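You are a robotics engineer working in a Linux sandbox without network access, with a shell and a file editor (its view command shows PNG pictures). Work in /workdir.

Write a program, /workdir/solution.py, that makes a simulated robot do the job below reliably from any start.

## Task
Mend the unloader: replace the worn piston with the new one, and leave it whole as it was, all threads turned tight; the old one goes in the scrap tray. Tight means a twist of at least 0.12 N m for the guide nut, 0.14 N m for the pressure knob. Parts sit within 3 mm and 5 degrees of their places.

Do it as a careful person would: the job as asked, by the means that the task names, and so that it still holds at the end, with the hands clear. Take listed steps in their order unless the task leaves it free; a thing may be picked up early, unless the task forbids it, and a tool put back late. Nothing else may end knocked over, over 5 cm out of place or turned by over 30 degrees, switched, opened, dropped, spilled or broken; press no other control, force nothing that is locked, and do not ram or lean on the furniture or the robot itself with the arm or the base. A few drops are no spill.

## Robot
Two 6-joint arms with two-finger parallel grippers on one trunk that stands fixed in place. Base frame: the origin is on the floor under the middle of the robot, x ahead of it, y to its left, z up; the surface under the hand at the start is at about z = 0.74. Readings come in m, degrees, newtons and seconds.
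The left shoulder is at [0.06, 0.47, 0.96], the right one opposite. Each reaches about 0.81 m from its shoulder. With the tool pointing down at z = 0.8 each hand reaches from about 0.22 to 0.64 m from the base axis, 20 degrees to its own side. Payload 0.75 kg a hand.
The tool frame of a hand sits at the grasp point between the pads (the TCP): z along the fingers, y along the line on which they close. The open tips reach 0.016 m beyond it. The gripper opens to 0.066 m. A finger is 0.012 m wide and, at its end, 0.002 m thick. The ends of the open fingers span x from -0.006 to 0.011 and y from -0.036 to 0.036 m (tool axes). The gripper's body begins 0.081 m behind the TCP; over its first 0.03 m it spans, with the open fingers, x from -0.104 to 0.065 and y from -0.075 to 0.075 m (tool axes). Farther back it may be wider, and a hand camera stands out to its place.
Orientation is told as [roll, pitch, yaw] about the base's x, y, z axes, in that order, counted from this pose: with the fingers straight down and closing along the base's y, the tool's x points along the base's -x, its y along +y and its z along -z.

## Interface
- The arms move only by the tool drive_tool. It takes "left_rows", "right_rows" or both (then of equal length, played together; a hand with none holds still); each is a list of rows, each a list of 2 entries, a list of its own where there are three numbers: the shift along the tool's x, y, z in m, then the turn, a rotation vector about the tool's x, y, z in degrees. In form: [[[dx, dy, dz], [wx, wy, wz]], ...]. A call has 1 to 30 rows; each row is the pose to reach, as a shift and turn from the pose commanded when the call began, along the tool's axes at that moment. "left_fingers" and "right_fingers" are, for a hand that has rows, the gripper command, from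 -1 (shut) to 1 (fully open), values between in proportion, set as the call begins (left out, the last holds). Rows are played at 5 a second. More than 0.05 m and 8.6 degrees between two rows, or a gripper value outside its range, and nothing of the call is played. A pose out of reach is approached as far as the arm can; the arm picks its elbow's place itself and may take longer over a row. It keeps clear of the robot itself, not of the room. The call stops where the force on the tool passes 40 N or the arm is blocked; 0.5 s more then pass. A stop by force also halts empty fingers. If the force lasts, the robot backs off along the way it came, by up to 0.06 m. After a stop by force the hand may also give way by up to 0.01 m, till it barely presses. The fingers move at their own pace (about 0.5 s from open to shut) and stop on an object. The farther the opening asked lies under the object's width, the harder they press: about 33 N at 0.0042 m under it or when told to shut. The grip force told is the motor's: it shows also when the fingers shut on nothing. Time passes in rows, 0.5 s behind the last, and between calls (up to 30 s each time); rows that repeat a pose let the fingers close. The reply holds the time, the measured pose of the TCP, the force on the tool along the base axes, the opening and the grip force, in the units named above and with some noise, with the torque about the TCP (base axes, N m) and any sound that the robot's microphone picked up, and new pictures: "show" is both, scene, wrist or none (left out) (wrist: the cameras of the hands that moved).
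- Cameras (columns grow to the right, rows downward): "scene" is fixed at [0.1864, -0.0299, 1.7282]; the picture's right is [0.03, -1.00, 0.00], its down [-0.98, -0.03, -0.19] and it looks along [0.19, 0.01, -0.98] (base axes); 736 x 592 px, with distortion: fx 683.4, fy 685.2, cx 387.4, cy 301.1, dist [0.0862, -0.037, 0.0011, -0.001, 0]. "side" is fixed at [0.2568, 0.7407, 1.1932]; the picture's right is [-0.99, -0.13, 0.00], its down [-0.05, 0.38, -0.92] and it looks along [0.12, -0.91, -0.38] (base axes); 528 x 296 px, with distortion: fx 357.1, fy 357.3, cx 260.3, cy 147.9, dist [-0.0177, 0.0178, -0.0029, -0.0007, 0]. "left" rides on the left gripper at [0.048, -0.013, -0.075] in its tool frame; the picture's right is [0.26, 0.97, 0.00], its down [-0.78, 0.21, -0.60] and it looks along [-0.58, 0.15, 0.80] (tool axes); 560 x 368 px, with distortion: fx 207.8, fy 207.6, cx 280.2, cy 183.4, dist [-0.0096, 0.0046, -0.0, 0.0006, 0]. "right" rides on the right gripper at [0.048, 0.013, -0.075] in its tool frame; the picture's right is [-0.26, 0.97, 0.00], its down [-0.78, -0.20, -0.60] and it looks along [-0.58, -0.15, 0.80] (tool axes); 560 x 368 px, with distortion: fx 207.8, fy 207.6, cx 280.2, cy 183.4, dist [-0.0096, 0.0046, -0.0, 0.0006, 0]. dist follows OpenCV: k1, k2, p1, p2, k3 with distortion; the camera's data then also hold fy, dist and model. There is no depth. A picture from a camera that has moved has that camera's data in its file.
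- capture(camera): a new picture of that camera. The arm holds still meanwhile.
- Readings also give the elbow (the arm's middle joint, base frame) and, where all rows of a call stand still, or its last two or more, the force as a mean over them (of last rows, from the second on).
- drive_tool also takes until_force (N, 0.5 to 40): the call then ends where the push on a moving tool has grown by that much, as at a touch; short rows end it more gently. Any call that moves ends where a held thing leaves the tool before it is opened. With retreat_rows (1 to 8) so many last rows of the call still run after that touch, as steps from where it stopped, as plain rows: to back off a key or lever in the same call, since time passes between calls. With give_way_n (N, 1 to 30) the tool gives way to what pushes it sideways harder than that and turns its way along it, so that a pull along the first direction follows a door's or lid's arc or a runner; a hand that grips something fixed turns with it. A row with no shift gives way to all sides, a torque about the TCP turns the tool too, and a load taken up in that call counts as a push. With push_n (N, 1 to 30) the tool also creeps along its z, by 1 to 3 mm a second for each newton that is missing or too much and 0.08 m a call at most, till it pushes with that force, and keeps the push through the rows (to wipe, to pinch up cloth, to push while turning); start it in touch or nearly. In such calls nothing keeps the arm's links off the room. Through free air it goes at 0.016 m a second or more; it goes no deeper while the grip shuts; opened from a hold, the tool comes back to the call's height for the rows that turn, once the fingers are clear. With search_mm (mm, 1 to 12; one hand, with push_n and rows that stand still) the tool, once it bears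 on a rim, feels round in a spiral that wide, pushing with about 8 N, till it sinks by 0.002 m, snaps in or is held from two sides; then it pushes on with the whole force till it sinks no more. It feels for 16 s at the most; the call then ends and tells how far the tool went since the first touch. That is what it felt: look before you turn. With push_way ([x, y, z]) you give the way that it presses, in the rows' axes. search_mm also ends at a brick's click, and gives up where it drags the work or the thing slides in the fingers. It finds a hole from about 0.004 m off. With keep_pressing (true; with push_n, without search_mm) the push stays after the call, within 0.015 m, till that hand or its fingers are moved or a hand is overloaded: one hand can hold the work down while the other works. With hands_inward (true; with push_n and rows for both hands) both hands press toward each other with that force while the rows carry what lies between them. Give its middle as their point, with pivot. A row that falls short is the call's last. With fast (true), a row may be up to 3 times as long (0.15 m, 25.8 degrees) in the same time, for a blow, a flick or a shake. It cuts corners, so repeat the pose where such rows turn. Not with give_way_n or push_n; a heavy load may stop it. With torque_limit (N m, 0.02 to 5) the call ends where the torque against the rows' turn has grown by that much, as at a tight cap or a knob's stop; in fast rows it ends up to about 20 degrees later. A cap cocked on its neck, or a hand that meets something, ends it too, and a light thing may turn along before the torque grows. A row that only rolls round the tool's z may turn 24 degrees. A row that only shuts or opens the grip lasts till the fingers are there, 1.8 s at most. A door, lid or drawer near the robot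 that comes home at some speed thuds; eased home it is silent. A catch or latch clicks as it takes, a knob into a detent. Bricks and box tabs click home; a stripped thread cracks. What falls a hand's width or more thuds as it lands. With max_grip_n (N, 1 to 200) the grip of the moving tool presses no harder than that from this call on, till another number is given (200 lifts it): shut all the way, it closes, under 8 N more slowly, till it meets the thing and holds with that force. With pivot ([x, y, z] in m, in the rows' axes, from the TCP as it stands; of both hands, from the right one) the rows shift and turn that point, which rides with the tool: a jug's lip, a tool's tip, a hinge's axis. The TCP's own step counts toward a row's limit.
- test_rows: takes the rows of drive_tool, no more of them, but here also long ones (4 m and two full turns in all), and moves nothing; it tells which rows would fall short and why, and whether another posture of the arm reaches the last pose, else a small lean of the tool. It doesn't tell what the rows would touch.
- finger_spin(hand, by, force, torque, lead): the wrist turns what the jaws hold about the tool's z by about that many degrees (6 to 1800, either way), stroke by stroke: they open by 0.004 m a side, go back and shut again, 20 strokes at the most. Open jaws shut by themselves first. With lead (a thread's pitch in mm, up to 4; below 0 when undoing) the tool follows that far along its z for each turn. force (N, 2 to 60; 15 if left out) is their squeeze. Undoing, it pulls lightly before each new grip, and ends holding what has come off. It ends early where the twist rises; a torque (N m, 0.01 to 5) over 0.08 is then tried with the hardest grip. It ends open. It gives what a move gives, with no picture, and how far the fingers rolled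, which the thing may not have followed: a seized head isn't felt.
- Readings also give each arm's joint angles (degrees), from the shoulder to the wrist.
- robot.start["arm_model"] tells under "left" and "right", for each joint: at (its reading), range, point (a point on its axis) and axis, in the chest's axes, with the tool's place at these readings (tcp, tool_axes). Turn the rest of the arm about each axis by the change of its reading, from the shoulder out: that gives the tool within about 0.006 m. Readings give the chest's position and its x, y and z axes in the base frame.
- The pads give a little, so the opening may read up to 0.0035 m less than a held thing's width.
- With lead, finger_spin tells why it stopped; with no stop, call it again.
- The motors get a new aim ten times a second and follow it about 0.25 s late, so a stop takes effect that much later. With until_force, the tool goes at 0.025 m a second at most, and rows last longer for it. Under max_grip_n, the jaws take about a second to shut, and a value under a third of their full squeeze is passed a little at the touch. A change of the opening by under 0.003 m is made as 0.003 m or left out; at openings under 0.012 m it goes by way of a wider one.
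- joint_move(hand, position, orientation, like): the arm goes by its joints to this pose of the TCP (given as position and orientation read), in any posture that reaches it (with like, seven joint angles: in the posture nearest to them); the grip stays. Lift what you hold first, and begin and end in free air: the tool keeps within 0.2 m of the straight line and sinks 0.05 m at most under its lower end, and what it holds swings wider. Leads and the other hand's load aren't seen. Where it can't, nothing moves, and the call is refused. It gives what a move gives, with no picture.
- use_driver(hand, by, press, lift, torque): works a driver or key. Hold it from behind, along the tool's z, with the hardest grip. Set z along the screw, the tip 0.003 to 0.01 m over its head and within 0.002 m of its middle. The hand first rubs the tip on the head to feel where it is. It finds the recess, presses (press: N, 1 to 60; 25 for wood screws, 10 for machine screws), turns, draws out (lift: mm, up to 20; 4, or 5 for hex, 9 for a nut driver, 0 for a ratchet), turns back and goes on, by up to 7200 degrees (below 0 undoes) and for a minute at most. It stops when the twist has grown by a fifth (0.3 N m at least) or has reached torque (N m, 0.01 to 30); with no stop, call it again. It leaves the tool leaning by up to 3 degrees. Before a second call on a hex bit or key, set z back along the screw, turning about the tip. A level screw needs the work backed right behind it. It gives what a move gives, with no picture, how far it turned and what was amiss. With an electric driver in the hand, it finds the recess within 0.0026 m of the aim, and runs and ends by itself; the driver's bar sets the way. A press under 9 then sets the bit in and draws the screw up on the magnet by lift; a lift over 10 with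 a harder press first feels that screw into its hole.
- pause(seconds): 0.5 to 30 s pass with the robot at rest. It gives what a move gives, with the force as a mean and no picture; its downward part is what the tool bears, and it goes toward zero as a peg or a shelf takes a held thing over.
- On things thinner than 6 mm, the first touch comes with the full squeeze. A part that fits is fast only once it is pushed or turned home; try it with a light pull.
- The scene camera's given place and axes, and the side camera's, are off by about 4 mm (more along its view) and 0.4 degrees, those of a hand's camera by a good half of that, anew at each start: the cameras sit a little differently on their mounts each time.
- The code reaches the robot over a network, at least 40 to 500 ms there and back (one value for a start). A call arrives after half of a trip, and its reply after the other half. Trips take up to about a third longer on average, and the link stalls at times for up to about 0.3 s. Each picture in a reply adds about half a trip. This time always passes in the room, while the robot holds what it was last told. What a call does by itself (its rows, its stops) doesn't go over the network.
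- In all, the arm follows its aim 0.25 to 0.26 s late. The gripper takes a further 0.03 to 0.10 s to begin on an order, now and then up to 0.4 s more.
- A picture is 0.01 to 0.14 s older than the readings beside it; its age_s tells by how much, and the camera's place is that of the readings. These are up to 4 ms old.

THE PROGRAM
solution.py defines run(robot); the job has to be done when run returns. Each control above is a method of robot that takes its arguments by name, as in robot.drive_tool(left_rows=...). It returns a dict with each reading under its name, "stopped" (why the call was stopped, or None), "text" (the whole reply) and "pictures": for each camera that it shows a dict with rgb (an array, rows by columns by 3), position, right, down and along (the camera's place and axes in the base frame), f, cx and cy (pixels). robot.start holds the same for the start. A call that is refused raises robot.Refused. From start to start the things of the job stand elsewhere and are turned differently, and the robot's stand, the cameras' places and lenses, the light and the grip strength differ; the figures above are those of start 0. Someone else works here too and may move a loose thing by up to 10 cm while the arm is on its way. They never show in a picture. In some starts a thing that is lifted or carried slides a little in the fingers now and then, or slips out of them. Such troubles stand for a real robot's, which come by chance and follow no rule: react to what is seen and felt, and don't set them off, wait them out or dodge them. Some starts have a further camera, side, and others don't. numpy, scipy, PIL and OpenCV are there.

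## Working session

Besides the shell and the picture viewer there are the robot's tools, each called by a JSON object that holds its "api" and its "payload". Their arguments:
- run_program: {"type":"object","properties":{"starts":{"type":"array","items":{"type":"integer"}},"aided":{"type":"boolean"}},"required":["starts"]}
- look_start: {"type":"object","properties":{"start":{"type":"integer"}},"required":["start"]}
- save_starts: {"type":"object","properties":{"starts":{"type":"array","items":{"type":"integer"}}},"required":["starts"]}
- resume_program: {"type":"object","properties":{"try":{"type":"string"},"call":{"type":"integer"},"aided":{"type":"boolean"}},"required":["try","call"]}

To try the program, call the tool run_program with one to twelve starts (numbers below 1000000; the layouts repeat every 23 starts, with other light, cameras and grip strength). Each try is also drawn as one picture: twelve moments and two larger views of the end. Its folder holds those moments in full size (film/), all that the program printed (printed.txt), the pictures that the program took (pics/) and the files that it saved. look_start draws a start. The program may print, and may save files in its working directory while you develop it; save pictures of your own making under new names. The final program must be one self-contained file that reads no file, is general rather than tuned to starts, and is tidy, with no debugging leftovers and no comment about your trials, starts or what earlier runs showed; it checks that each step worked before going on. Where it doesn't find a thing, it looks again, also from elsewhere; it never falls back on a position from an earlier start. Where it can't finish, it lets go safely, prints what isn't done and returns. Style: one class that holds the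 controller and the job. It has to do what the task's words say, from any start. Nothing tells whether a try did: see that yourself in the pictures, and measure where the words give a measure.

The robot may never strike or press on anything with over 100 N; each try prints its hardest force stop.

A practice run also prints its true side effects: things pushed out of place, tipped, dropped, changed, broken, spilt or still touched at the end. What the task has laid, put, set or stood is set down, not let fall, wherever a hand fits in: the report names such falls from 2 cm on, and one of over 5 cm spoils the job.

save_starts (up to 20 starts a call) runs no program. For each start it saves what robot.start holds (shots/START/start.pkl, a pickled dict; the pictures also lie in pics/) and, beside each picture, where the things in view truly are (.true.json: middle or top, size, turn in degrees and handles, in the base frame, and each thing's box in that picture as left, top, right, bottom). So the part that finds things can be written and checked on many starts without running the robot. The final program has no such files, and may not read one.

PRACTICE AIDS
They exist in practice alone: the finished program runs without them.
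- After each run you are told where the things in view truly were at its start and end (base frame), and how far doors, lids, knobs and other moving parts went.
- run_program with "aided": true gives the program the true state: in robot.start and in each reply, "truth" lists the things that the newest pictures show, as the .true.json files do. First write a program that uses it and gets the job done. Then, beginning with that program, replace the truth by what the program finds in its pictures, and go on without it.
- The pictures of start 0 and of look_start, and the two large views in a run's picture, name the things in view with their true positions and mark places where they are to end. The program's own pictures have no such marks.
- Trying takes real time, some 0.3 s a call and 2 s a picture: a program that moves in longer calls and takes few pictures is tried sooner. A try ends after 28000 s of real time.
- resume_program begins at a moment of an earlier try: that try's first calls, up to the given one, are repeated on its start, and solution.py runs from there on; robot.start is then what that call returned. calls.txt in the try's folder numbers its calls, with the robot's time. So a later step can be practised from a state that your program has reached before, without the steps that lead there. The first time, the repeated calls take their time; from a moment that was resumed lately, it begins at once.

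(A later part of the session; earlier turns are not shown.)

```bash
cd /workdir && sed -n 1,420p solution.py
```

```text
"""Mends the unloader: strips it, scraps the worn piston, fits the new one and builds it up again."""
from functools import lru_cache
from itertools import product
from types import SimpleNamespace as Record

import cv2
import numpy as np
from scipy.ndimage import gaussian_filter1d, map_coordinates
from scipy.spatial import ConvexHull
from scipy.spatial.transform import Rotation

inv, norm = np.linalg.inv, np.linalg.norm
MM, DEG = 0.001, np.pi / 180
HANDS = ("left", "right")
TABLE = 0.74
UP = np.array([0.0, 0.0, 1.0])
DOWN = np.diag([-1.0, 1.0, -1.0])


# ---------------------------------------------------------------- poses (4 x 4 matrices)

def spin(vector):
    return cv2.Rodrigues(np.asarray(vector, float))[0]


def frame(place=(0, 0, 0), axes=np.eye(3)):
    pose = np.eye(4)
    pose[:3, :3], pose[:3, 3] = axes, place
    return pose


def nudge(x):
    return frame(x[:3], spin(x[3:6]))


def upright(place, yaw=0.0):
    return frame(place, spin(UP * yaw))


def pointing(place, yaw, lean=0.0):
    """A tool pose with the fingers down, their tips leaning towards the heading yaw."""
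    return frame(place, spin(UP * yaw) @ spin([0, -lean, 0]) @ DOWN)


def heading(pose):
    return np.arctan2(-pose[0, 1], pose[1, 1])


def carry(pose, points):
    return np.asarray(points) @ pose[:3, :3].T + pose[:3, 3]


def gap(goal, pose):
    """The shift and the turn, along the base's axes, that lead from pose to goal."""
    turn = Rotation.from_matrix(goal[:3, :3] @ pose[:3, :3].T).as_rotvec()
    return np.r_[goal[:3, 3] - pose[:3, 3], turn]


def shifted(pose, step):
    return frame(pose[:3, 3] + step[:3], pose[:3, :3] if len(step) == 3 else spin(step[3:]) @ pose[:3, :3])


def at_height(pose, z):
    return shifted(pose, UP * (z - pose[2, 3]))


def squared(axes):
    u, _, v = np.linalg.svd(np.array(axes, float).T)
    return u @ v


def wrapped(angle, period=2 * np.pi):
    return (angle + period / 2) % period - period / 2


def line(start, goal, pace):
    """Poses from start to goal, a row each, with a half step at either end."""
    way = gap(goal, start)
    count = max(norm(way[:3]) / pace, norm(way[3:]) / (7 * DEG))
    if count <= 1:
        return [goal]
    count = int(np.ceil(count))
    return [shifted(start, way * part / count) for part in np.r_[0.5, np.ones(count - 1), 0.5].cumsum()]


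# ---------------------------------------------------------------- shapes (lists of convex solids, sizes in mm)

def solid(corners, tone, edged=True):
    """A convex body. Its tone names the picture channel in which its outline is sought."""
    corners = np.asarray(corners, float)
    hull = ConvexHull(corners)
    planes, face = np.unique(np.round(hull.equations, 7) + 0.0, axis=0, return_inverse=True)
    edges = [(tri[k - 1], tri[k - 2], face[i], face[near[k]])
             for i, (tri, near) in enumerate(zip(hull.simplices, hull.neighbors))
             for k in range(3) if near[k] > i and face[i] != face[near[k]]]
    return Record(corners=corners, planes=planes, edges=np.array(edges), tone=tone, edged=edged)


def block(xs, ys, zs, tone, edged=True):
    return solid([[x * MM, y * MM, z * MM] for x in xs for y in ys for z in zs], tone, edged)


def lathe(profile, tone, edged=True, sides=24, pose=np.eye(4)):
    a = np.arange(sides) * 2 * np.pi / sides
    rings = [np.c_[r * np.cos(a), r * np.sin(a), np.full(sides, z)] for r, z in profile]
    return solid(carry(pose, np.concatenate(rings) * MM), tone, edged)


def placed(solids, pose, edged=True):
    out = []
    for s in solids:
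        normals = s.planes[:, :3] @ pose[:3, :3].T
        planes = np.c_[normals, s.planes[:, 3] - normals @ pose[:3, 3]]
        out.append(Record(corners=carry(pose, s.corners), planes=planes, edges=s.edges, tone=s.tone,
                          edged=s.edged and edged))
    return out


def finger_solids(opening, tone, margin, back, front=16.3):
    """The two fingers in the tool frame, from back behind the TCP to front beyond it."""
    out = []
    for side in (1, -1):
        rings = []
        for z in (front + margin, -back):
            t = (16.3 - z) / 36.3
            xs = (8.7 + 7.3 * t + margin, -1.1 - 12.7 * t - margin)
            ys = (3.4 * t - margin, 1.8 + 15.7 * t + margin)
            rings += [[x * MM, side * (opening / 2 + y * MM) - 0.5 * MM, z * MM] for x in xs for y in ys]
        out.append(solid(rings, tone, margin == 0))
    return out


@lru_cache
def hand_points(opening):
    """Points on the underside of the fingers, their rail and the brackets before and behind it (tool frame)."""
    fingers = [[x, side * (opening / 2 / MM + y), 16 - t] for t in range(0, 73, 8) for side in (1, -1)
               for x in np.linspace(-1 - 0.38 * t, 9 + 0.28 * t, 5) for y in np.linspace(0, 2 + 0.35 * t, 3)]
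    rail = [[x, y, -73] for x in (-22, -7, 7, 22) for y in range(-75, 76, 15)]
    brackets = [[x, y, z] for x, z in ((65, -80), (57, -69), (42, -76), (-104, -100), (-88, -95), (-72, -100),
                                       (-56, -105), (-40, -105)) for y in range(-28, 29, 14)]
    return np.array(fingers + rail + brackets) * MM


PORTS = frame((0, 0, 26 * MM), spin([np.pi / 2, 0, 0]))
VALVE = [block((-52, 52), (-65, 65), (0, 8), "dark"),
         block((19.5, 32.8), (-29.8, 29.8), (8, 33.7), "blue"),
         block((-32.8, -19.5), (-29.8, 29.8), (8, 33.7), "blue"),
         block((-19.4, 19.4), (-22.2, 22.2), (8, 39.3), "brass"),
         lathe([(12.4, -33.3), (12.4, 33.3)], "brass", True, 6, PORTS),
         lathe([(7.5, -47.4), (7.5, 47.4)], "brass", True, 16, PORTS),
         lathe([(20, 30), (20, 51)], "brass", False),
         lathe([(15, 50), (15, 66)], "brass", False),
         block((-39, 39), (-8, 8), (13, 29), "light", False)]
VALVE += [lathe([(7.2, 8), (7.2, 13.9)], "light", True, 12, frame((x * MM, y * MM, 0)))
          for x in (-40.8, 40.8) for y in (-53.8, 53.8)]
TRAY = [block((-60, 60), (-75, 75), (0, 4), "brass")]
TRAY += [block(xs, (-75, 75), (0, 26), "brass") for xs in ((-60, -56), (56, 60))]
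TRAY += [block((-60, 60), ys, (0, 26), "brass") for ys in ((-75, -71), (71, 75))]
TRAY_FLOOR = 4 * MM
KNOB = [lathe([(19.9, 0), (19.9, 26)], "red", sides=32),
        lathe([(20.6, 26), (20.6, 61.7), (16.3, 66)], "red", sides=32)]
SPRING = [lathe([(9.2, 2.1), (10.2, 3.6), (10.2, 29.1), (9.2, 30.6)], "blue")]
LYING_NUT = [lathe([(13.8, 4), (13.8, 15.5), (12, 17)], "brass", True, 6, upright((0, 0, 0), 30 * DEG)),
             lathe([(5.2, 16.9), (5.2, 17.1)], "tip"), lathe([(5.2, -0.1), (5.2, 0.1)], "tip"),
             lathe([(8.5, 0), (8.5, 4)], "brass")]
# Seen on end, the nut's underside differs from its top by the rim of its collar and by a wider mouth.
NUT = LYING_NUT[:2] + [lathe([(6.2, -0.1), (6.2, 0.1)], "tip"), lathe([(8.5, 0), (8.5, 4)], "steel")]
NEW_PISTON = [lathe([(8.2, 0), (8.2, 17.4)], "steel", False), lathe([(8.7, 3.8), (8.7, 14.2)], "green"),
              lathe([(8.4, 17.5), (5, 20.5)], "light"), lathe([(5, 20.5), (5, 62.8), (4, 64)], "steel")]
# On its side, the new piston shows by its two seals and by the glint along its stem.
GLINTING_PISTON = [NEW_PISTON[0], lathe([(8.8, 4), (8.8, 6.2)], "green"), lathe([(8.8, 11.8), (8.8, 14)], "green"),
                   lathe([(1.9, 20.5), (1.9, 63)], "light")]
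WORN_PISTON = [lathe([(8.5, 0), (8.5, 17.5), (5, 20.5)], "rust"), lathe([(5, 20.5), (5, 62.8), (4, 64)], "rust")]


def make_part(name, shape, tone, width, pad, seat, loose=None, run=0, squeeze=200, flats=False, crisp=0.55,
              droop=0.0, lying=None):
    """width: opening when held; pad: height of the grip over the foot; seat, loose: height of the foot over
    the table when fitted, and when lying on its thread; run: degrees of thread; crisp: the share of its outline
    that has to show before it is believed to have slid in the fingers; droop, lying: its slope and its looks
    when it lies on its side."""
    corners = np.concatenate([s.corners for s in shape])
    return Record(name=name, shape=shape, tone=tone, width=width * MM, pad=pad * MM, seat=seat * MM,
                  loose=(loose or seat) * MM, run=run * DEG, squeeze=squeeze, flats=flats, crisp=crisp,
                  droop=droop * DEG, lying=lying or shape, corners=corners, height=corners[:, 2].max(),
                  radius=norm(corners[:, :2], axis=1).max(), place="valve", pose=None, turned=run * DEG, missed=0)


def looks(part, pose):
    return part.shape if on_end(pose) else part.lying


def girth(part, level):
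    """The width of the part where fingers meet it at that level over its foot."""
    met = [s.corners for s in part.shape if s.corners[:, 2].min() - 5 * MM < level < s.corners[:, 2].max() + 5 * MM]
    return 2 * norm(np.concatenate(met)[:, :2], axis=1).max()


def on_end(pose):
    return abs(pose[2, 2]) > 0.7


def standing(pose):
    return pose[2, 2] > 0.7


def middle(part, pose):
    return carry(pose, UP * part.height / 2)


def rise(part, axes):
    """How high the middle of the part is when it rests."""
    return part.height / 2 if on_end(axes) else part.radius - part.droop * part.height / 3


def resting(part, axes, spot):
    """The part at rest on spot, on an end or on its side, whichever is nearest to axes."""
    axis = axes[:, 2] * (UP if on_end(axes) else 1 - UP)
    axis = axis / norm(axis) - UP * (0 if on_end(axes) else part.droop)
    return frame(spot + UP * rise(part, axes) - axis * part.height / 2, spin(np.cross(axes[:, 2], axis)) @ axes)


def attitudes(part, spot):
    """The ways in which the part may rest on spot, in groups: standing, lying one way or the other, upside down."""
    def turned(yaws, tilt, roll=0):
        return [resting(part, spin(UP * yaw * DEG) @ spin([0, tilt * DEG, 0]) @ spin(UP * roll * DEG), spot)
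                for yaw in yaws]

    yaws = (0, 20, 40) if part.flats else (0,)
    groups = [turned(yaws, 0), turned(range(0, 180, 15), 90, 30), turned(range(180, 360, 15), 90, 30)]
    return groups + [turned(yaws, 180)] * bool(part.run)


# ---------------------------------------------------------------- pictures

EDGE_BIAS = {"dark": -0.45, "blue": -0.5, "brass": -0.1, "red": 0.1, "light": -1.05}


def make_view(picture):
    """A picture with its camera, balanced to the grey of the table and split into tones."""
    rgb = picture["rgb"].astype(np.float32)
    light = rgb.mean(2)
    plain = (light > 50) & (light < 240) & (np.ptp(rgb, axis=2) < 0.3 * light)
    if not plain.any():
        plain = light > 0
    colour = rgb / np.median(rgb[plain] / light[plain][:, None], 0) / np.median(light[plain])
    r, g, b = np.moveaxis(colour, 2, 0)
    grey = colour.mean(2)
    tones = {"dark": -grey, "tip": -grey, "light": grey, "steel": grey, "blue": 2 * (b - r), "brass": 1.5 * (g - b),
             "red": 1.5 * (r - 2 * g + b).clip(0), "green": 4 * np.minimum(g - r, g - b).clip(0) / (grey + 0.3),
             "rust": 1.5 * (r - g) / (grey + 0.2) - 0.5 * grey}
    lens = np.array([[picture["f"], 0, picture["cx"]], [0, picture.get("fy", picture["f"]), picture["cy"]], [0, 0, 1]])
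    pose = frame(picture["position"], squared([picture["right"], picture["down"], picture["along"]]))
    return Record(pose=pose, lens=lens, dist=np.array(picture.get("dist", [0] * 5), float), rgb=picture["rgb"],
                  colour=colour, tones=tones, cover=[])


def project(view, points):
    """Pixels of points that are given in the camera's frame."""
    x, y = (points[:, :2] / np.maximum(points[:, 2:], 1e-4)).T
    k1, k2, p1, p2, k3 = view.dist
    q = x * x + y * y
    held = np.minimum(q, (np.hypot(*view.rgb.shape[:2]) * 0.6 / view.lens[0, 0]) ** 2)
    s = 1 + held * (k1 + held * (k2 + held * k3))
    bent = np.c_[x * s + 2 * p1 * x * y + p2 * (q + 2 * x * x), y * s + p1 * (q + 2 * y * y) + 2 * p2 * x * y]
    return bent * np.diag(view.lens)[:2] + view.lens[:2, 2]


def rays(view, pixels):
    flat = cv2.undistortPoints(np.asarray(pixels, float).reshape(-1, 1, 2), view.lens, view.dist)[:, 0]
    return np.c_[flat, np.ones(len(flat))]


def sighted(view, points, z):
    """Where the lines of sight through points meet the level z."""
    eye = view.pose[:3, 3]
    return eye + (points - eye) * ((z - eye[2]) / np.minimum(points[..., 2:] - eye[2], -1e-3))


def first_hit(solids, ways):
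    nearest, which = np.full(len(ways), np.inf), np.full(len(ways), -1)
    for i, s in enumerate(solids):
        slope = ways @ s.planes[:, :3].T
        slope[np.abs(slope) < 1e-12] = 1e-12
        reach = -s.planes[:, 3] / slope
        enter, leave = np.where(slope < 0, reach, 0).max(1), np.where(slope > 0, reach, np.inf).min(1)
        hit = (enter < leave) & (enter < nearest)
        nearest[hit], which[hit] = enter[hit], i
    return which


def outline(view, solids, spacing=2.0):
    """Points on the visible outlines of solids (camera frame), with their pixels and outward normals."""
    parts = [np.zeros((0, 8))]
    for i, s in enumerate(solids):
        if not s.edged or s.corners[:, 2].min() < 0.005:
            continue
        front = s.planes[:, 3] > 0
        rim = s.edges[front[s.edges[:, 2]] != front[s.edges[:, 3]]]
        a, b = s.corners[rim[:, 0]], s.corners[rim[:, 1]]
        length = norm(project(view, a) - project(view, b), axis=1).clip(1e-6, 900)
        reach = np.cumsum(length)
        stops = np.arange(spacing / 2, length.sum(), spacing)
        k = np.searchsorted(reach, stops).clip(0, len(reach) - 1)
        points = b[k] + (a[k] - b[k]) * ((reach[k] - stops) / length[k])[:, None]
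        pixels = project(view, points)
        normal = (project(view, points + 1e-3 * (b[k] - a[k])) - pixels)[:, ::-1] * [1, -1]
        normal /= norm(normal, axis=1)[:, None] + 1e-15
        normal *= np.sign(np.sum(normal * (pixels - project(view, s.corners.mean(0)[None])), 1))[:, None]
        parts.append(np.c_[np.full(len(k), i), points, pixels, normal])
    found = np.concatenate(parts)
    found = found[((found[:, 4:6] > 3) & (found[:, 4:6] < np.array(view.rgb.shape[1::-1]) - 4)).all(1)]
    tones = np.array([s.tone for s in solids] + ["table"])
    own = tones[found[:, 0].astype(int)]
    if len(found):
        inside, outside = (first_hit(solids, rays(view, found[:, 4:6] + d * found[:, 6:8])) for d in (-1.5, 2.0))
        clear = ((inside == found[:, 0]) & (tones[outside] != own) & (tones[outside] != "finger")
                 & ((own != "dark") | (outside < 0)))
        found, own = found[clear], own[clear]
    return Record(points=found[:, 1:4], pixels=found[:, 4:6], normals=found[:, 6:8], tones=own)


def seek_edges(view, rim, reach):
    """For each outline point: how far along its normal the picture's edge lies, and how sure that is."""
    steps = np.arange(-reach - 2, reach + 2.01, 0.5)
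    track = rim.pixels[:, None] + steps[None, :, None] * rim.normals[:, None]
    profile = np.zeros(track.shape[:2])
    for tone in set(rim.tones):
        own = rim.tones == tone
        profile[own] = map_coordinates(view.tones[tone], [track[own][..., 1], track[own][..., 0]], order=1,
                                       mode="nearest")
    fall = -2 * gaussian_filter1d(profile, 1.4, axis=1, order=1, mode="nearest")
    fall = np.where((rim.tones == "steel")[:, None], np.abs(fall), fall)
    inner = fall[:, 4:-4]
    peak = (inner >= fall[:, 3:-5]) & (inner >= fall[:, 5:-3])
    worth = (np.minimum(inner, 0.08) + 0.2 * inner) * np.exp(-0.5 * (steps[4:-4] / reach) ** 2)
    k = np.where(peak, worth, -1).argmax(1) + 4
    row = np.arange(len(k))
    a, b, c = fall[row, k - 1], fall[row, k], fall[row, k + 1]
    offset = steps[k] + np.clip(0.25 * (a - c) / np.minimum(a - 2 * b + c, -1e-9), -0.5, 0.5)
    bias = np.array([EDGE_BIAS.get(tone, 0.0) for tone in rim.tones])
    return offset - bias, peak[row, k - 4] * np.clip((b - 0.015) / 0.05, 0, 1)


def fit(view, shape, pose, spread, reaches=(6, 4, 2.5, 2), start=np.zeros(6)):
    """Nudges pose, by about spread at the most, till the outline of shape lies on the picture's edges."""
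    prior, x = np.diag(1 / np.square(spread)), np.array(start, float)
    before = inv(view.pose) @ pose
    for reach in reaches:
        rim = outline(view, placed(shape, before @ nudge(x)) + view.cover)
        if len(rim.points) < 5:
            return Record(pose=pose, x=x, count=0, share=0.0, information=prior)
        offset, trust = seek_edges(view, rim, reach)
        points = carry(inv(before @ nudge(x)), rim.points)

        def misses(x):
            return np.sum((project(view, carry(before @ nudge(x), points)) - rim.pixels) * rim.normals, 1) - offset

        for _ in range(4):
            miss = misses(x)
            slope = np.stack([(misses(x + 1e-6 * e) - miss) / 1e-6 for e in np.eye(6)], 1)
            weight = trust / (1 + (3 * miss / reach) ** 2) ** 2
            information = slope.T @ (slope * weight[:, None]) + prior
            x = x - np.linalg.solve(information, slope.T @ (weight * miss) + prior @ x)
    good = (np.abs(misses(x)) < 1) & (trust > 0.3)
    return Record(pose=pose @ nudge(x), x=x, count=int(good.sum()), share=good.mean(), information=information,
                  points=points, good=good)


def best_guesses(view, shape, poses, motions, count):
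    """The most promising of the poses that the motions (camera frame) make of the given ones."""
    height, width = view.rgb.shape[:2]
    slopes, scores = {}, np.zeros((len(poses), len(motions)))
    for score, pose in zip(scores, poses):
        rim = outline(view, placed(shape, inv(view.pose) @ pose) + view.cover, 3.0)
        for tone in set(rim.tones):
            if tone not in slopes:
                slopes[tone] = np.gradient(cv2.GaussianBlur(view.tones[tone], (0, 0), 1.8))
            own, (down, across) = rim.tones == tone, slopes[tone]
            points = np.einsum("kij,nj->kni", motions[:, :3, :3], rim.points[own]) + motions[:, None, :3, 3]
            u, v = project(view, points.reshape(-1, 3)).round().astype(int).T.reshape(2, len(motions), -1)
            x, y = u.clip(0, width - 1), v.clip(0, height - 1)
            fall = -(across[y, x] * rim.normals[own, 0] + down[y, x] * rim.normals[own, 1])
            fall /= np.hypot(across[y, x], down[y, x]) + 0.02
            score += (fall * (fall if tone == "steel" else np.abs(fall)) * (x == u) * (y == v)).sum(1)
    where = project(view, motions[:, :3, :3] @ carry(inv(view.pose), poses[0][:3, 3]) + motions[:, :3, 3])
    best = []
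    for _ in range(count):
        i, k = np.unravel_index(scores.argmax(), scores.shape)
        best.append(view.pose @ motions[k] @ inv(view.pose) @ poses[i])
        scores[i, norm(where - where[k], axis=1) < 5] = -np.inf
    return best


def matches(view, shape, poses, span):
    """Fits of shape, which rests about as at one of poses, within span of there, and then round the best of them."""
    slack = 1e-5 if on_end(poses[0]) else 0.09
    spread = [0.01, 0.01, slack * 0.03, slack, slack, 0.2 if len(poses) > 1 else 1e-5]
    fits = []
    for reach in (span, 0.012):
        grid = np.linspace(-reach, reach, 25)
        slides = np.array([frame(view.pose[:3, :3].T @ [a, b, 0]) for a in grid for b in grid])
        if fits:
            poses = [shifted(poses[0], gap(max(fits, key=merit).pose, poses[0]) * [1, 1, 0, 0, 0, 1])]
        for guess in best_guesses(view, shape, poses, slides, 3):
            level = upright(guess[:3, 3])
            found = fit(view, placed(shape, inv(level) @ guess), level, spread)
            found.pose = found.pose @ inv(level) @ guess
            fits.append(found)
    return fits


def fit_fingers(view, opening):
    """Fits the open fingers in a view whose pose is given in the tool frame."""
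    shape = finger_solids(opening, "tip", 0, 14) + finger_solids(opening, "finger", 0.5, 30, -13)
    grid = np.arange(-9, 9.1, 0.75) * MM
    slides = np.array([frame((a, b, 0)) for a in grid for b in grid])
    fits = [fit(view, shape, np.eye(4), [2.5 * MM] * 3 + [1e-5] * 3, start=gap(guess, np.eye(4)))
            for z in range(-8, 9, 4) for guess in best_guesses(view, shape, [frame(UP * z * MM)], slides, 1)]
    return fit(view, shape, np.eye(4), ERROR_SPREAD[6:12], (2.5, 2), max(fits, key=lambda found: found.share).x)
```

{"api": "run_program", "payload": {"starts": [2000], "aided": false}}

```text
start 2000: the program ran to its end; ended at 586 s after 304 calls; force stops 0; side effects: none; picture: runs/062_start2000/film.png
truly, at the start (base frame, m): new piston middle [0.397, -0.166, 0.772], turned -76.0 degrees; pressure knob middle [0.44, -0.07, 0.825], turned -90.0 degrees; scrap tray top [0.455, 0.144, 0.744], turned -86.0 degrees; scrap tray middle [0.455, 0.144, 0.753], turned -86.0 degrees; piston collar middle [0.38, -0.235, 0.747], turned -90.0 degrees
truly, at the end (base frame, m): new piston middle [0.44, -0.07, 0.812], turned -72.0 degrees; pressure knob middle [0.44, -0.07, 0.825], turned 107.0 degrees; worn piston middle [0.432, 0.11, 0.776], turned -79.0 degrees; scrap tray top [0.455, 0.144, 0.744], turned -86.0 degrees; brush strip middle [0.41, -0.412, 0.758], turned 0.0 degrees; brush strip middle [0.41, -0.462, 0.758], turned 0.0 degrees; brush strip middle [0.41, -0.512, 0.758], turned 0.0 degrees; brush strip middle [0.41, -0.562, 0.758], turned 0.0 degrees; piston collar middle [0.38, -0.235, 0.747], turned -90.0 degrees; scrap tray middle [0.455, 0.144, 0.753], turned -86.0 degrees
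The unloader is mended.
```

View /workdir/runs/062_start2000/film.png

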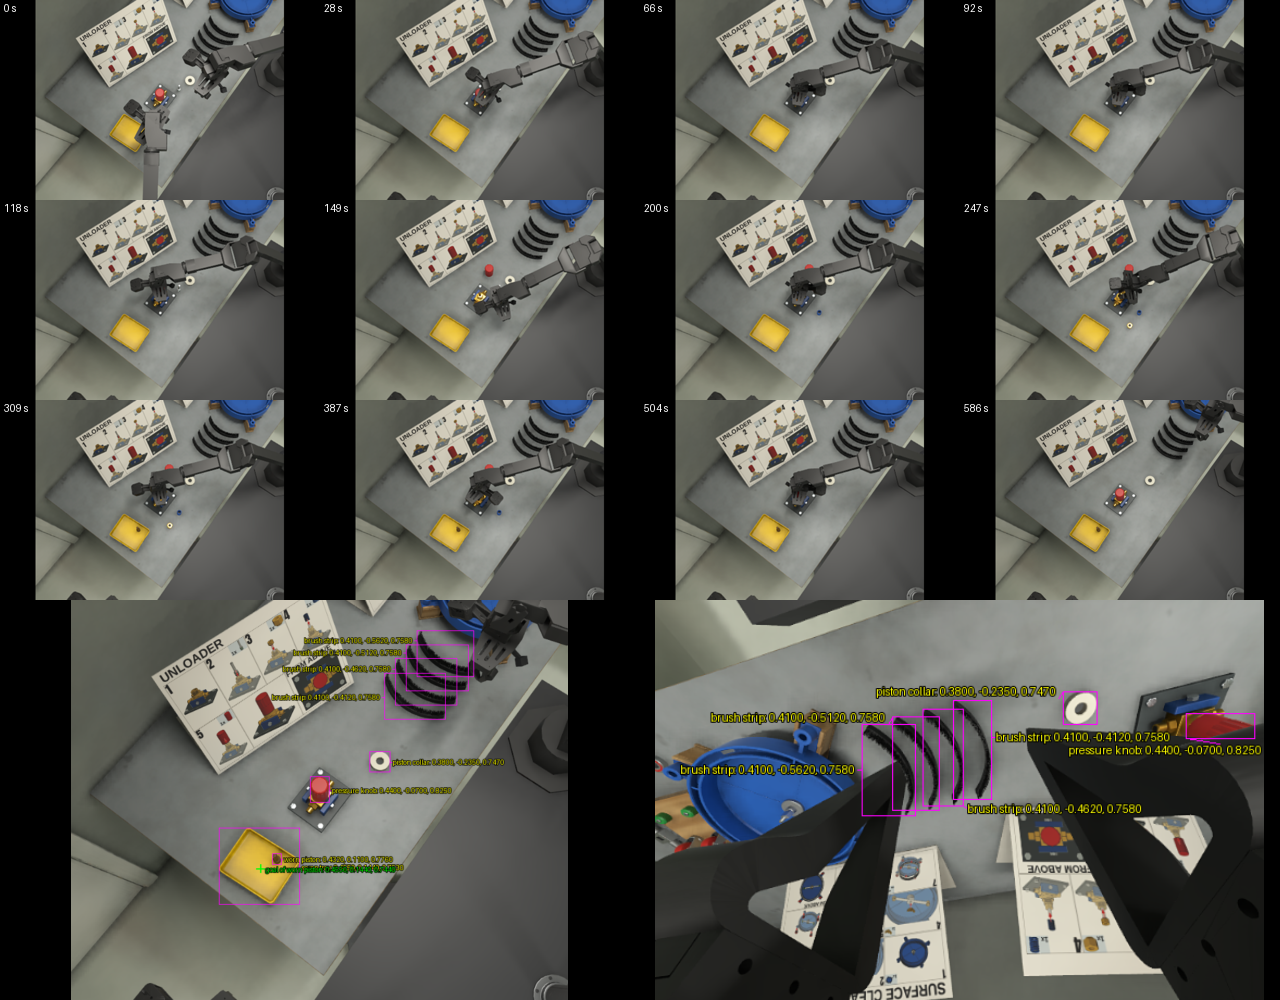

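```bash
cd /workdir && sed -n 420,860p solution.py
```

```text
    return fit(view, shape, np.eye(4), ERROR_SPREAD[6:12], (2.5, 2), max(fits, key=lambda found: found.share).x)


def merit(found):
    return found.count * found.share


def tinted(view, part, pose):
    """Whether the part's colour shows at pose."""
    own = placed([s for s in looks(part, pose) if s.tone == part.tone], inv(view.pose) @ pose)
    points = np.concatenate([s.corners + k * (s.corners.mean(0) - s.corners) for s in own for k in (0.1, 0.3)])
    pixels = project(view, points[first_hit(own + view.cover, points) < len(own)])
    values = map_coordinates(view.tones[part.tone], pixels.T[::-1], order=1)
    return (values > 0.08).sum() > 0.1 * len(points)


def recognise(view, part, groups, span, expected=False):
    """The part's pose, if it shows within span of one of the poses in groups. Where the part is expected, less
    of it has to show, and it takes more to believe that it rests in another way than before."""
    def worth(found):
        alike = found.pose[:3, 2] @ part.pose[:3, 2] * expected
        return merit(found) * (1.6 if alike > 0.8 else 1.25 if alike < -0.8 and on_end(found.pose) else 1)

    fits = [found for poses in groups for found in matches(view, looks(part, poses[0]), poses, span)
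            if found.share > (0.38 if expected else 0.57) and found.count > 20 and tinted(view, part, found.pose)]
    return max(fits, key=worth).pose if fits else None


# ---------------------------------------------------------------- maps of the table

CELL, CORNER, CELLS = 2 * MM, np.array([0.1, -0.6]), (350, 600)
GRID = np.dstack([np.indices(CELLS).transpose(1, 2, 0) * CELL + CORNER, np.full(CELLS, TABLE)])


def cells(points):
    return np.round((np.asarray(points)[..., :2] - CORNER) / CELL).astype(np.int32)


def read_map(chart, points):
    row, column = np.moveaxis(cells(points).clip(0, np.array(CELLS) - 1), -1, 0)
    return chart[row, column]


def disc(radius):
    size = 2 * round(radius / CELL) + 1
    return cv2.getStructuringElement(cv2.MORPH_ELLIPSE, (size, size))


def grown(mask, radius):
    return cv2.dilate(mask.astype(np.uint8), disc(radius)) > 0


def depth(mask):
    """How far each cell lies inside of mask."""
    return cv2.distanceTransform(mask.astype(np.uint8), cv2.DIST_L2, 5) * CELL


def distances(point):
    return norm(GRID[..., :2] - point[:2], axis=2)


def overhead(view, image, height=0.0):
    """image as a map of what lies at that height over the table."""
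    pixels = project(view, carry(inv(view.pose), (GRID + UP * height).reshape(-1, 3)))
    return cv2.remap(image, pixels.reshape(*CELLS, 2).astype(np.float32), None, cv2.INTER_LINEAR)


def relief(solids):
    heights = np.zeros(CELLS, np.float32)
    for s in sorted(solids, key=lambda s: s.corners[:, 2].max()):
        cv2.fillConvexPoly(heights, cv2.convexHull(cells(s.corners)[:, ::-1].copy()), s.corners[:, 2].max() - TABLE)
    return heights


def hidden(view, solids):
    """The cells that solids hide from view."""
    mask = np.zeros(CELLS, np.uint8)
    for s in solids:
        cv2.fillConvexPoly(mask, cv2.convexHull(cells(sighted(view, s.corners, TABLE))[:, ::-1].copy()), 1)
    return mask > 0


def regions(mask, least=0.0):
    """The connected parts of mask that cover at least that area, largest first."""
    count, labels, stats, _ = cv2.connectedComponentsWithStats(mask.astype(np.uint8), connectivity=4)
    areas = stats[:, cv2.CC_STAT_AREA] * CELL ** 2
    return [labels == k for k in sorted(range(1, count), key=lambda k: -areas[k]) if areas[k] >= least]


def edge_map(view):
    colour = np.log(overhead(view, cv2.GaussianBlur(view.colour, (0, 0), 0.8)) + 0.15)
    return cv2.morphologyEx(colour, cv2.MORPH_GRADIENT, disc(CELL)).max(2) > 0.1


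def glare_map(view):
    return overhead(view, view.rgb.min(2)) > 245


def in_sight(view, solids):
    """The cells that a hand's camera shows from near enough, past its fingers and the solids."""
    points = carry(inv(view.pose), GRID.reshape(-1, 3))
    free = ((first_hit(view.cover, points) < 0) & (points[:, 2] > 0) & (norm(points, axis=1) < 0.65)).reshape(CELLS)
    free &= overhead(view, np.ones(view.rgb.shape[:2], np.float32)) > 0.99
    return ~grown(~free | hidden(view, solids), 8 * MM)


def bare_table(edges, valve):
    """The plain surface that surrounds the valve."""
    edges = cv2.morphologyEx(edges.astype(np.uint8), cv2.MORPH_CLOSE, disc(2 * CELL)) > 0
    around = np.abs(distances(valve[:3, 3]) - 0.11) < 0.03
    return max(regions(~edges, 0.003) or [~edges], key=lambda region: (region & around).sum())


def find_valve(view):
    """Tries the whole unloader on each red patch; the leaflet's drawings of it don't fit."""
    shape = VALVE + placed(KNOB, frame(UP * 52 * MM))
    fits = []
    for patch in regions(overhead(view, view.tones["red"], 0.1) > 0.5, 6e-4)[:6]:
        fits += matches(view, shape, [upright(GRID[patch].mean(0), yaw * DEG) for yaw in range(-90, 90, 6)], 0.018)
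    found = max(fits, key=merit, default=None)
    return found.pose if found and found.share > 0.55 and found.count > 80 else None


def find_tray(view):
    yellow = overhead(view, view.tones["brass"], 0.018) > 0.45
    filled = ~regions(~yellow)[0]
    for patch in regions(grown(depth(filled) > 20 * MM, 20 * MM), 0.006):
        centre, size, angle = cv2.minAreaRect(GRID[patch][:, :2].astype(np.float32) / MM)
        if norm(np.sort(size) - [120, 150]) < 25:
            return upright([*np.multiply(centre, MM), TABLE], (angle + 90 * (size[0] > size[1])) * DEG)
    return None


def blurred(chart, radius):
    return cv2.GaussianBlur(chart.astype(np.float32), (0, 0), radius / CELL)


def peaks(chart, least, count=3, apart=0.035):
    spots = []
    while len(spots) < count and chart.max() > least:
        spots.append(GRID.reshape(-1, 3)[chart.argmax()])
        chart = np.where(distances(spots[-1]) < apart, least, chart)
    return spots


def piston_spots(view, strange):
    """Where the new piston may stand, best first: bright at both ends, unexplained, with little else around."""
    def bright(level):
        chart = cv2.morphologyEx(overhead(view, view.tones["light"], level), cv2.MORPH_TOPHAT, disc(26 * MM))
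        return chart * read_map(strange, sighted(view, GRID + UP * level, TABLE))

    body = bright(20 * MM)
    chart = np.sqrt(blurred(body, 4.3 * MM) * blurred(bright(64 * MM), 2.5 * MM)) - 1.5 * blurred(body, 16 * MM)
    return peaks(chart * read_map(blurred(~strange, 25 * MM) ** 3, sighted(view, GRID + UP * 20 * MM, TABLE)), 0.002)


def fresh_spots(view, first, part, known):
    """Spots in the part's colour that have appeared since the view first, and are none of the known solids."""
    changed = cv2.GaussianBlur(np.abs(view.colour - first.colour).max(2), (0, 0), 1) > 0.12
    chart = overhead(view, view.tones[part.tone].clip(0, 0.5) * changed, part.radius)
    chart *= read_map(~grown(hidden(view, known), 4 * MM), sighted(view, GRID + UP * part.radius, TABLE))
    return peaks(blurred(chart, 5 * MM) * np.exp(-distances(part.pose[:3, 3]) / 0.3), 0.02)


def lone_spots(marks, bare, near):
    """The middles of small groups of marks that have bare table all round them, those next to near first."""
    groups = [group for group in regions(grown(marks, 4 * MM), 3e-4) if group.sum() * CELL ** 2 < 0.008]
    spots = [GRID[group].mean(0) for group in groups if bare[grown(group, 15 * MM) & ~group].mean() > 0.6]
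    return sorted(spots, key=lambda spot: norm(spot - near))[:6]


# ---------------------------------------------------------------- an arm and its errors

JOINTS = [0, 1, 3, 4, 5, 6]
# Spread of the errors: six joint zeros, the camera's mount, the arm's base, and the sag of three joints.
ERROR_SPREAD = np.r_[[0.8 * DEG] * 3, [2.5 * DEG] * 3, [2.5 * MM] * 3, [0.25 * DEG] * 3,
                     [10 * MM] * 2, 3 * MM, [0.3 * DEG] * 2, 1 * DEG, [0.4 * DEG] * 3]


def make_arm(start, hand):
    """The arm's model. Its last joint counts about the tool's z, in whichever way it is read."""
    model = start["arm_model"][hand]
    chest = frame(start["chest position"], squared(start["chest axes"]))
    signs = np.r_[np.ones(5), np.sign(np.dot(model["axis"][6], model["tool_axes"][2]))]
    axes = np.array(model["axis"])[JOINTS] @ chest[:3, :3].T * signs[:, None]
    return Record(signs=signs, zero=np.radians(model["at"])[JOINTS] * signs,
                  limits=np.sort(np.radians(model["range"])[JOINTS] * signs[:, None]),
                  points=carry(chest, model["point"])[JOINTS], axes=axes / norm(axes, axis=1)[:, None],
                  tool=chest @ frame(model["tcp"], squared(model["tool_axes"])), error=np.zeros(len(ERROR_SPREAD)),
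                  aim=None, doubt=1.0, mount=None, fingers=None, sightings=[], ranges={})


def chain(arm, angles):
    """The tool's pose as the motors tell it, and its Jacobian."""
    pose, points, axes = np.eye(4), [], []
    for point, axis, turn in zip(arm.points, arm.axes, angles - arm.zero):
        points.append(carry(pose, point))
        axes.append(pose[:3, :3] @ axis)
        rotation = spin(axis * turn)
        pose = pose @ frame(point - rotation @ point, rotation)
    pose = pose @ arm.tool
    axes = np.array(axes)
    return pose, np.r_[np.cross(axes, pose[:3, 3] - points).T, axes.T]


def true_chain(arm, angles, error=None):
    """The same with the arm's errors taken in."""
    error = arm.error if error is None else error
    lever = chain(arm, angles)[1][2]
    bent = angles + error[:6]
    bent[[1, 2, 4]] += error[18:21] * lever[[1, 2, 4]] / [0.55, 0.3, 0.2]
    pose, slope = chain(arm, bent)
    base = frame(arm.points[1]) @ nudge(error[12:18]) @ frame(-arm.points[1])
    return base @ pose, slope


def solve(arm, goal, angles, kinematics=true_chain):
    """The joint angles near the given ones that reach goal, and whether they do. The elbow stays bent."""
    low, high = arm.limits[:, 0] + np.array([3, 3, 12, 3, 3, 3]) * DEG, arm.limits[:, 1] - 3 * DEG
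    for _ in range(30):
        pose, slope = kinematics(arm, angles)
        miss = gap(goal, pose)
        if np.abs(miss).max() < 2e-6:
            break
        step = np.linalg.solve(slope.T @ slope + 1e-6 * np.eye(6), slope.T @ miss)
        angles = np.clip(angles + step / max(1, np.abs(step).max() / 0.3), low, high)
    return angles, np.abs(miss).max() < 1e-4


def reaches(arm, goal):
    """Whether the arm gets there without being stretched out or having its wrist in line."""
    wrist = carry(goal @ inv(arm.tool), arm.points[4])
    if norm(wrist - arm.points[1]) > norm(arm.points[2] - arm.points[1]) + norm(arm.points[4] - arm.points[2]):
        return False
    angles, reached = solve(arm, goal, arm.zero)
    return reached and angles[2] > 28 * DEG and angles[4] > 20 * DEG


def bearing(arm, point):
    way = point[:2] - arm.points[1][:2]
    return np.arctan2(way[1], way[0])


def friction_band(arm, angles):
    """How far each joint's aim may lie below and above the joint before it follows."""
    lever = abs(chain(arm, angles)[1][2, 1])
    return np.array([[-0.15, -0.15 - 1.7 * lever, -0.35, -0.2, -0.2, -0.2],
                     [0.15, 0.1 + 0.9 * lever, 0.35, 0.2, 0.2, 0.2]]) * DEG


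def even_steps(arm, start, goal):
    """Joint angles that lead from start to goal in steps that a row can take."""
    way = gap(chain(arm, goal)[0], chain(arm, start)[0])
    if norm(way[:3]) < 0.048 and norm(way[3:]) < 8.4 * DEG:
        return [goal]
    return even_steps(arm, start, (start + goal) / 2) + even_steps(arm, (start + goal) / 2, goal)


def camera_pose(arm, angles, error=None):
    error = arm.error if error is None else error
    return true_chain(arm, angles, error)[0] @ nudge(error[6:12]) @ arm.mount


def whitener(found, shift, turn):
    return inv(np.linalg.cholesky(inv(found.information) + np.diag(np.square([shift] * 3 + [turn] * 3))))


def recalibrate(arm, valve):
    """Fits the arm's errors to what its camera has seen of the fingers and of the valve."""
    def misses(error):
        out = [error / ERROR_SPREAD, arm.fingers.weight @ (error[6:12] - arm.fingers.error)]
        for angles, seen, weight in arm.sightings:
            miss = weight @ gap(inv(seen) @ inv(camera_pose(arm, angles, error)) @ valve, np.eye(4))
            out.append(miss / (1 + miss @ miss / 30) ** 0.25)
        return np.concatenate(out)

    for _ in range(4):
        miss = misses(arm.error)
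        slope = np.stack([(misses(arm.error + 1e-3 * e) - miss) / 1e-3 for e in np.diag(ERROR_SPREAD)], 1)
        arm.error = arm.error - ERROR_SPREAD * np.linalg.lstsq(slope, miss, rcond=None)[0]


# ---------------------------------------------------------------- the job

PAD = 8 * MM            # the pads grip this far beyond the TCP
SPARE = 17 * MM         # the fingers open this much wider than a part
HOVER = TABLE + 0.142   # the TCP is this high when a part clears the valve
TRUNK = 0.24            # the wrist keeps this far ahead of the robot's middle
WRIST = 165 * DEG       # a stroke runs between minus and plus this wrist angle
TIGHT = 0.31            # twist to be read on a thread: twice what is asked, as the reading includes friction
# From easy to tight: the share of their mapped height that unknown things are given, the gap kept beside things
# and over them, and how much wider than a part the fingers open.
LEEWAYS = [Record(share=share, beside=beside * MM, over=over * MM, spare=spare * MM)
           for share, beside, over, spare in ((1, 4, 9, 15), (1, 4, 2, 15), (0.3, 2, 2, 9), (0.2, 0, 0, 5))]
LEANS = np.array([0, 10, 20, 30]) * DEG
CANTS = np.array([0, 15, -15, 30, -30]) * DEG
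TURNS = np.array([0, 20, -20, 40, -40, 60, -60, 80, -80, 100, -100]) * DEG
FORTH, BACK = 48 * DEG, -42 * DEG   # leaning from one of these to the other tips a part by a quarter turn
# Views of the valve, and of the table round it: turn from the arm's bearing, distance back, height, lean.
VANTAGES = [(0, 60, 180, 0), (45, 50, 160, 5), (-45, 50, 160, 5), (0, 80, 125, 10), (0, 0, 150, 0),
            (70, 60, 150, 10), (-70, 60, 150, 10), (0, 60, 140, 20), (20, 20, 145, 0)]
OVERVIEWS = [(-30, 180, 270, 0), (30, 160, 270, -20)]
PROBES = [np.zeros(3)] + [spin(UP * turn * DEG) @ [radius * MM, 0, 0]
                          for radius, first in ((2, 0), (3.6, 30)) for turn in first + np.r_[0, 180, 60, 240, 120, 300]]


def grasp_pose(part, yaw, lean=0.0, cant=0.0, level=None):
    """The tool's pose for taking the part at that level over its foot. It may be canted about the part's axis."""
    point = carry(part.pose, UP * (level or part.pad))
    return shifted(pointing(point, yaw, lean), np.r_[0, 0, 0, part.pose[:3, 2] * cant]) @ frame(-UP * PAD)


def headings(part, arm):
    """Sets of headings for the tool at which the fingers meet the part's sides, the better set first."""
    axis, ahead = part.pose[:3, 2], bearing(arm, part.pose[:3, 3])
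    if not on_end(part.pose):
        return [np.arctan2(axis[1], axis[0]) + np.array([0, np.pi])]
    flats = ahead + wrapped(heading(part.pose) - ahead, 60 * DEG) + np.array([0, 60, -60]) * DEG
    return [flats] * part.flats + [ahead + TURNS]


def keeping_ways(part, arm):
    """Grasps that carry the part as it rests, the better ones first. The last take a lying part by its ends."""
    sides, lying = headings(part, arm), not on_end(part.pose)
    levels = np.array([0.6, 0.15, 0.85] if lying else [part.pad / part.height, 0.85]) * part.height
    for level, cant, yaws, lean in product(levels, CANTS if lying else [0], sides, LEANS):
        yield Record(level=level, girth=girth(part, level), cant=cant, yaws=yaws, lean=lean, later=lean)
    for lean in LEANS if lying and part.height < 0.05 else []:
        yield Record(level=part.height / 2, girth=part.height, cant=0, yaws=sides[0] + np.pi / 2, lean=lean, later=lean)


def tipping_ways(part, arm):
    """Grasps that tip the part by a quarter turn towards standing."""
    yaws, level = headings(part, arm)[0], 0.6 * part.height
    for end, lean, later in () if standing(part.pose) else ((0, BACK, FORTH), (1, FORTH, BACK)):
        yield Record(level=level, girth=girth(part, level), cant=0, yaws=yaws if on_end(part.pose) else [yaws[end]],
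                     lean=lean, later=later)


def off_table(tool, opening):
    return shifted(tool, UP * max(0, TABLE - MM - carry(tool, hand_points(opening))[:, 2].min()))


def gripped(tool, pose):
    """How a part at pose sits in the tool's frame once the fingers have squared and centred it."""
    hold = inv(tool) @ pose
    if abs(hold[1, 2]) > 0.7:
        return hold
    across, axis = np.array([0, 1, 0]), hold[:3, 2] * [1, 0, 1]
    return frame(hold[:3, 3] * [1, 0, 1], squared([np.cross(across, axis), across, axis]))


def fit_held(view, part, pose):
    """Fits a held part as at pose, or else slid down in the fingers, or else also swung about the pads."""
    shape, pads = looks(part, pose), view.tool @ frame(UP * PAD)
    found = fit(view, shape, pose, [0.7 * MM, 0.5 * MM, 2 * MM, 0.3 * DEG, 0.7 * DEG, 1e-5])
    nudges = np.array([frame(view.pose[:3, :3].T @ view.tool[:3, 0] * x * MM) for x in range(-4, 5)])
    for swings, play, gain in (([0], 0.7, 1.4), (range(-18, 19, 6), 4, 1.8)):
        if found.share > 0.85:
            break
        poses = [shifted(pads @ frame(axes=spin([0, swing * DEG, 0])) @ inv(pads) @ pose, -UP * slide)
                 for slide in np.arange(0, part.height - part.pad + PAD, 3 * MM) for swing in swings]
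        fits = [fit(view, shape, guess, [2 * MM, 0.5 * MM, 3 * MM, 0.3 * DEG, play * DEG, 1e-5])
                for guess in best_guesses(view, shape, poses, nudges, 3)]
        better = [one for one in fits if one.share > part.crisp and merit(one) > gain * merit(found) + 3]
        found = max(better, key=merit, default=found)
    return found


def room(pose, points, heights):
    """The least height of points, which ride on pose, over what is under them."""
    points = carry(pose, points)
    return (points[:, 2] - TABLE - read_map(heights, points)).min()


class Mender:
    """The controller and the job. A LookupError is a trouble to recover from, any other error ends the job."""

    def __init__(self, robot):
        self.robot, self.now = robot, robot.start
        self.knob = make_part("pressure knob", KNOB, "red", width=39.5, pad=15, seat=52, loose=58, run=1450)
        self.spring = make_part("spring", SPRING, "blue", width=20, pad=13, seat=79, squeeze=15)
        self.nut = make_part("guide nut", NUT, "brass", width=23.3, pad=15, seat=62, loose=65, run=1080, flats=True,
                             lying=LYING_NUT)
        piston = dict(width=8.7, pad=38, seat=40, droop=4.5)
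        self.worn = make_part("worn piston", WORN_PISTON, "rust", crisp=0.8, **piston)
        self.new = make_part("new piston", NEW_PISTON, "green", lying=GLINTING_PISTON, **piston)
        self.new.place = "lost"
        self.parts = [self.knob, self.spring, self.nut, self.worn, self.new]
        self.arms = {hand: make_arm(robot.start, hand) for hand in HANDS}
        self.hand = self.worker = self.valve = self.tray = None
        self.held = self.taken = self.hold = self.grip = None
        self.dangle, self.failed = 0.0, []
        self.first = self.scene = self.overviews = self.marks = self.bare = self.strange = None
        self.ground, self.shunned = np.zeros((2, *CELLS), np.float32)

    # ------------------------------------------------------------ the steps

    def mend(self):
        steps = [("find the things", self.prepare)]
        for part in (self.knob, self.spring, self.nut):
            steps.append((f"take off the {part.name}", lambda part=part: self.take_off(part)))
        steps.append(("scrap the worn piston", lambda: self.bring(self.worn, "tray")))
        for part in (self.new, self.nut, self.spring, self.knob):
            steps.append((f"fit the {part.name}", lambda part=part: self.fit_part(part)))
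        steps.append(("check the result", self.inspect))
        try:
            while steps:
                self.persist(steps[0][1])
                steps.pop(0)
            print("The unloader is mended.")
        except Exception as reason:
            print(f"Stopped: {reason}. Not done: {', '.join(name for name, _ in steps)}.")
            self.let_go()

    def persist(self, step):
        """Does the step, and takes it up again after each trouble."""
        for attempt in range(8):
            try:
                if attempt:
                    self.recover()
                return step()
            except LookupError as trouble:
                print(f"Trouble: {trouble}.")
        raise RuntimeError("the troubles do not end")

    def prepare(self):
        for self.hand in HANDS:
            if self.arm.mount is None:
                view = make_view(self.robot.start["pictures"][self.hand])
                self.arm.aim, self.arm.mount = self.angles(), inv(self.reading()) @ view.pose
                self.find_fingers(view)
                recalibrate(self.arm, np.eye(4))
        for self.hand in HANDS:
            self.park()
        self.survey()
        if self.new.place == "lost":
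            self.search(self.new)

    def take_off(self, part):
        if part.run and part.turned > 0:
```

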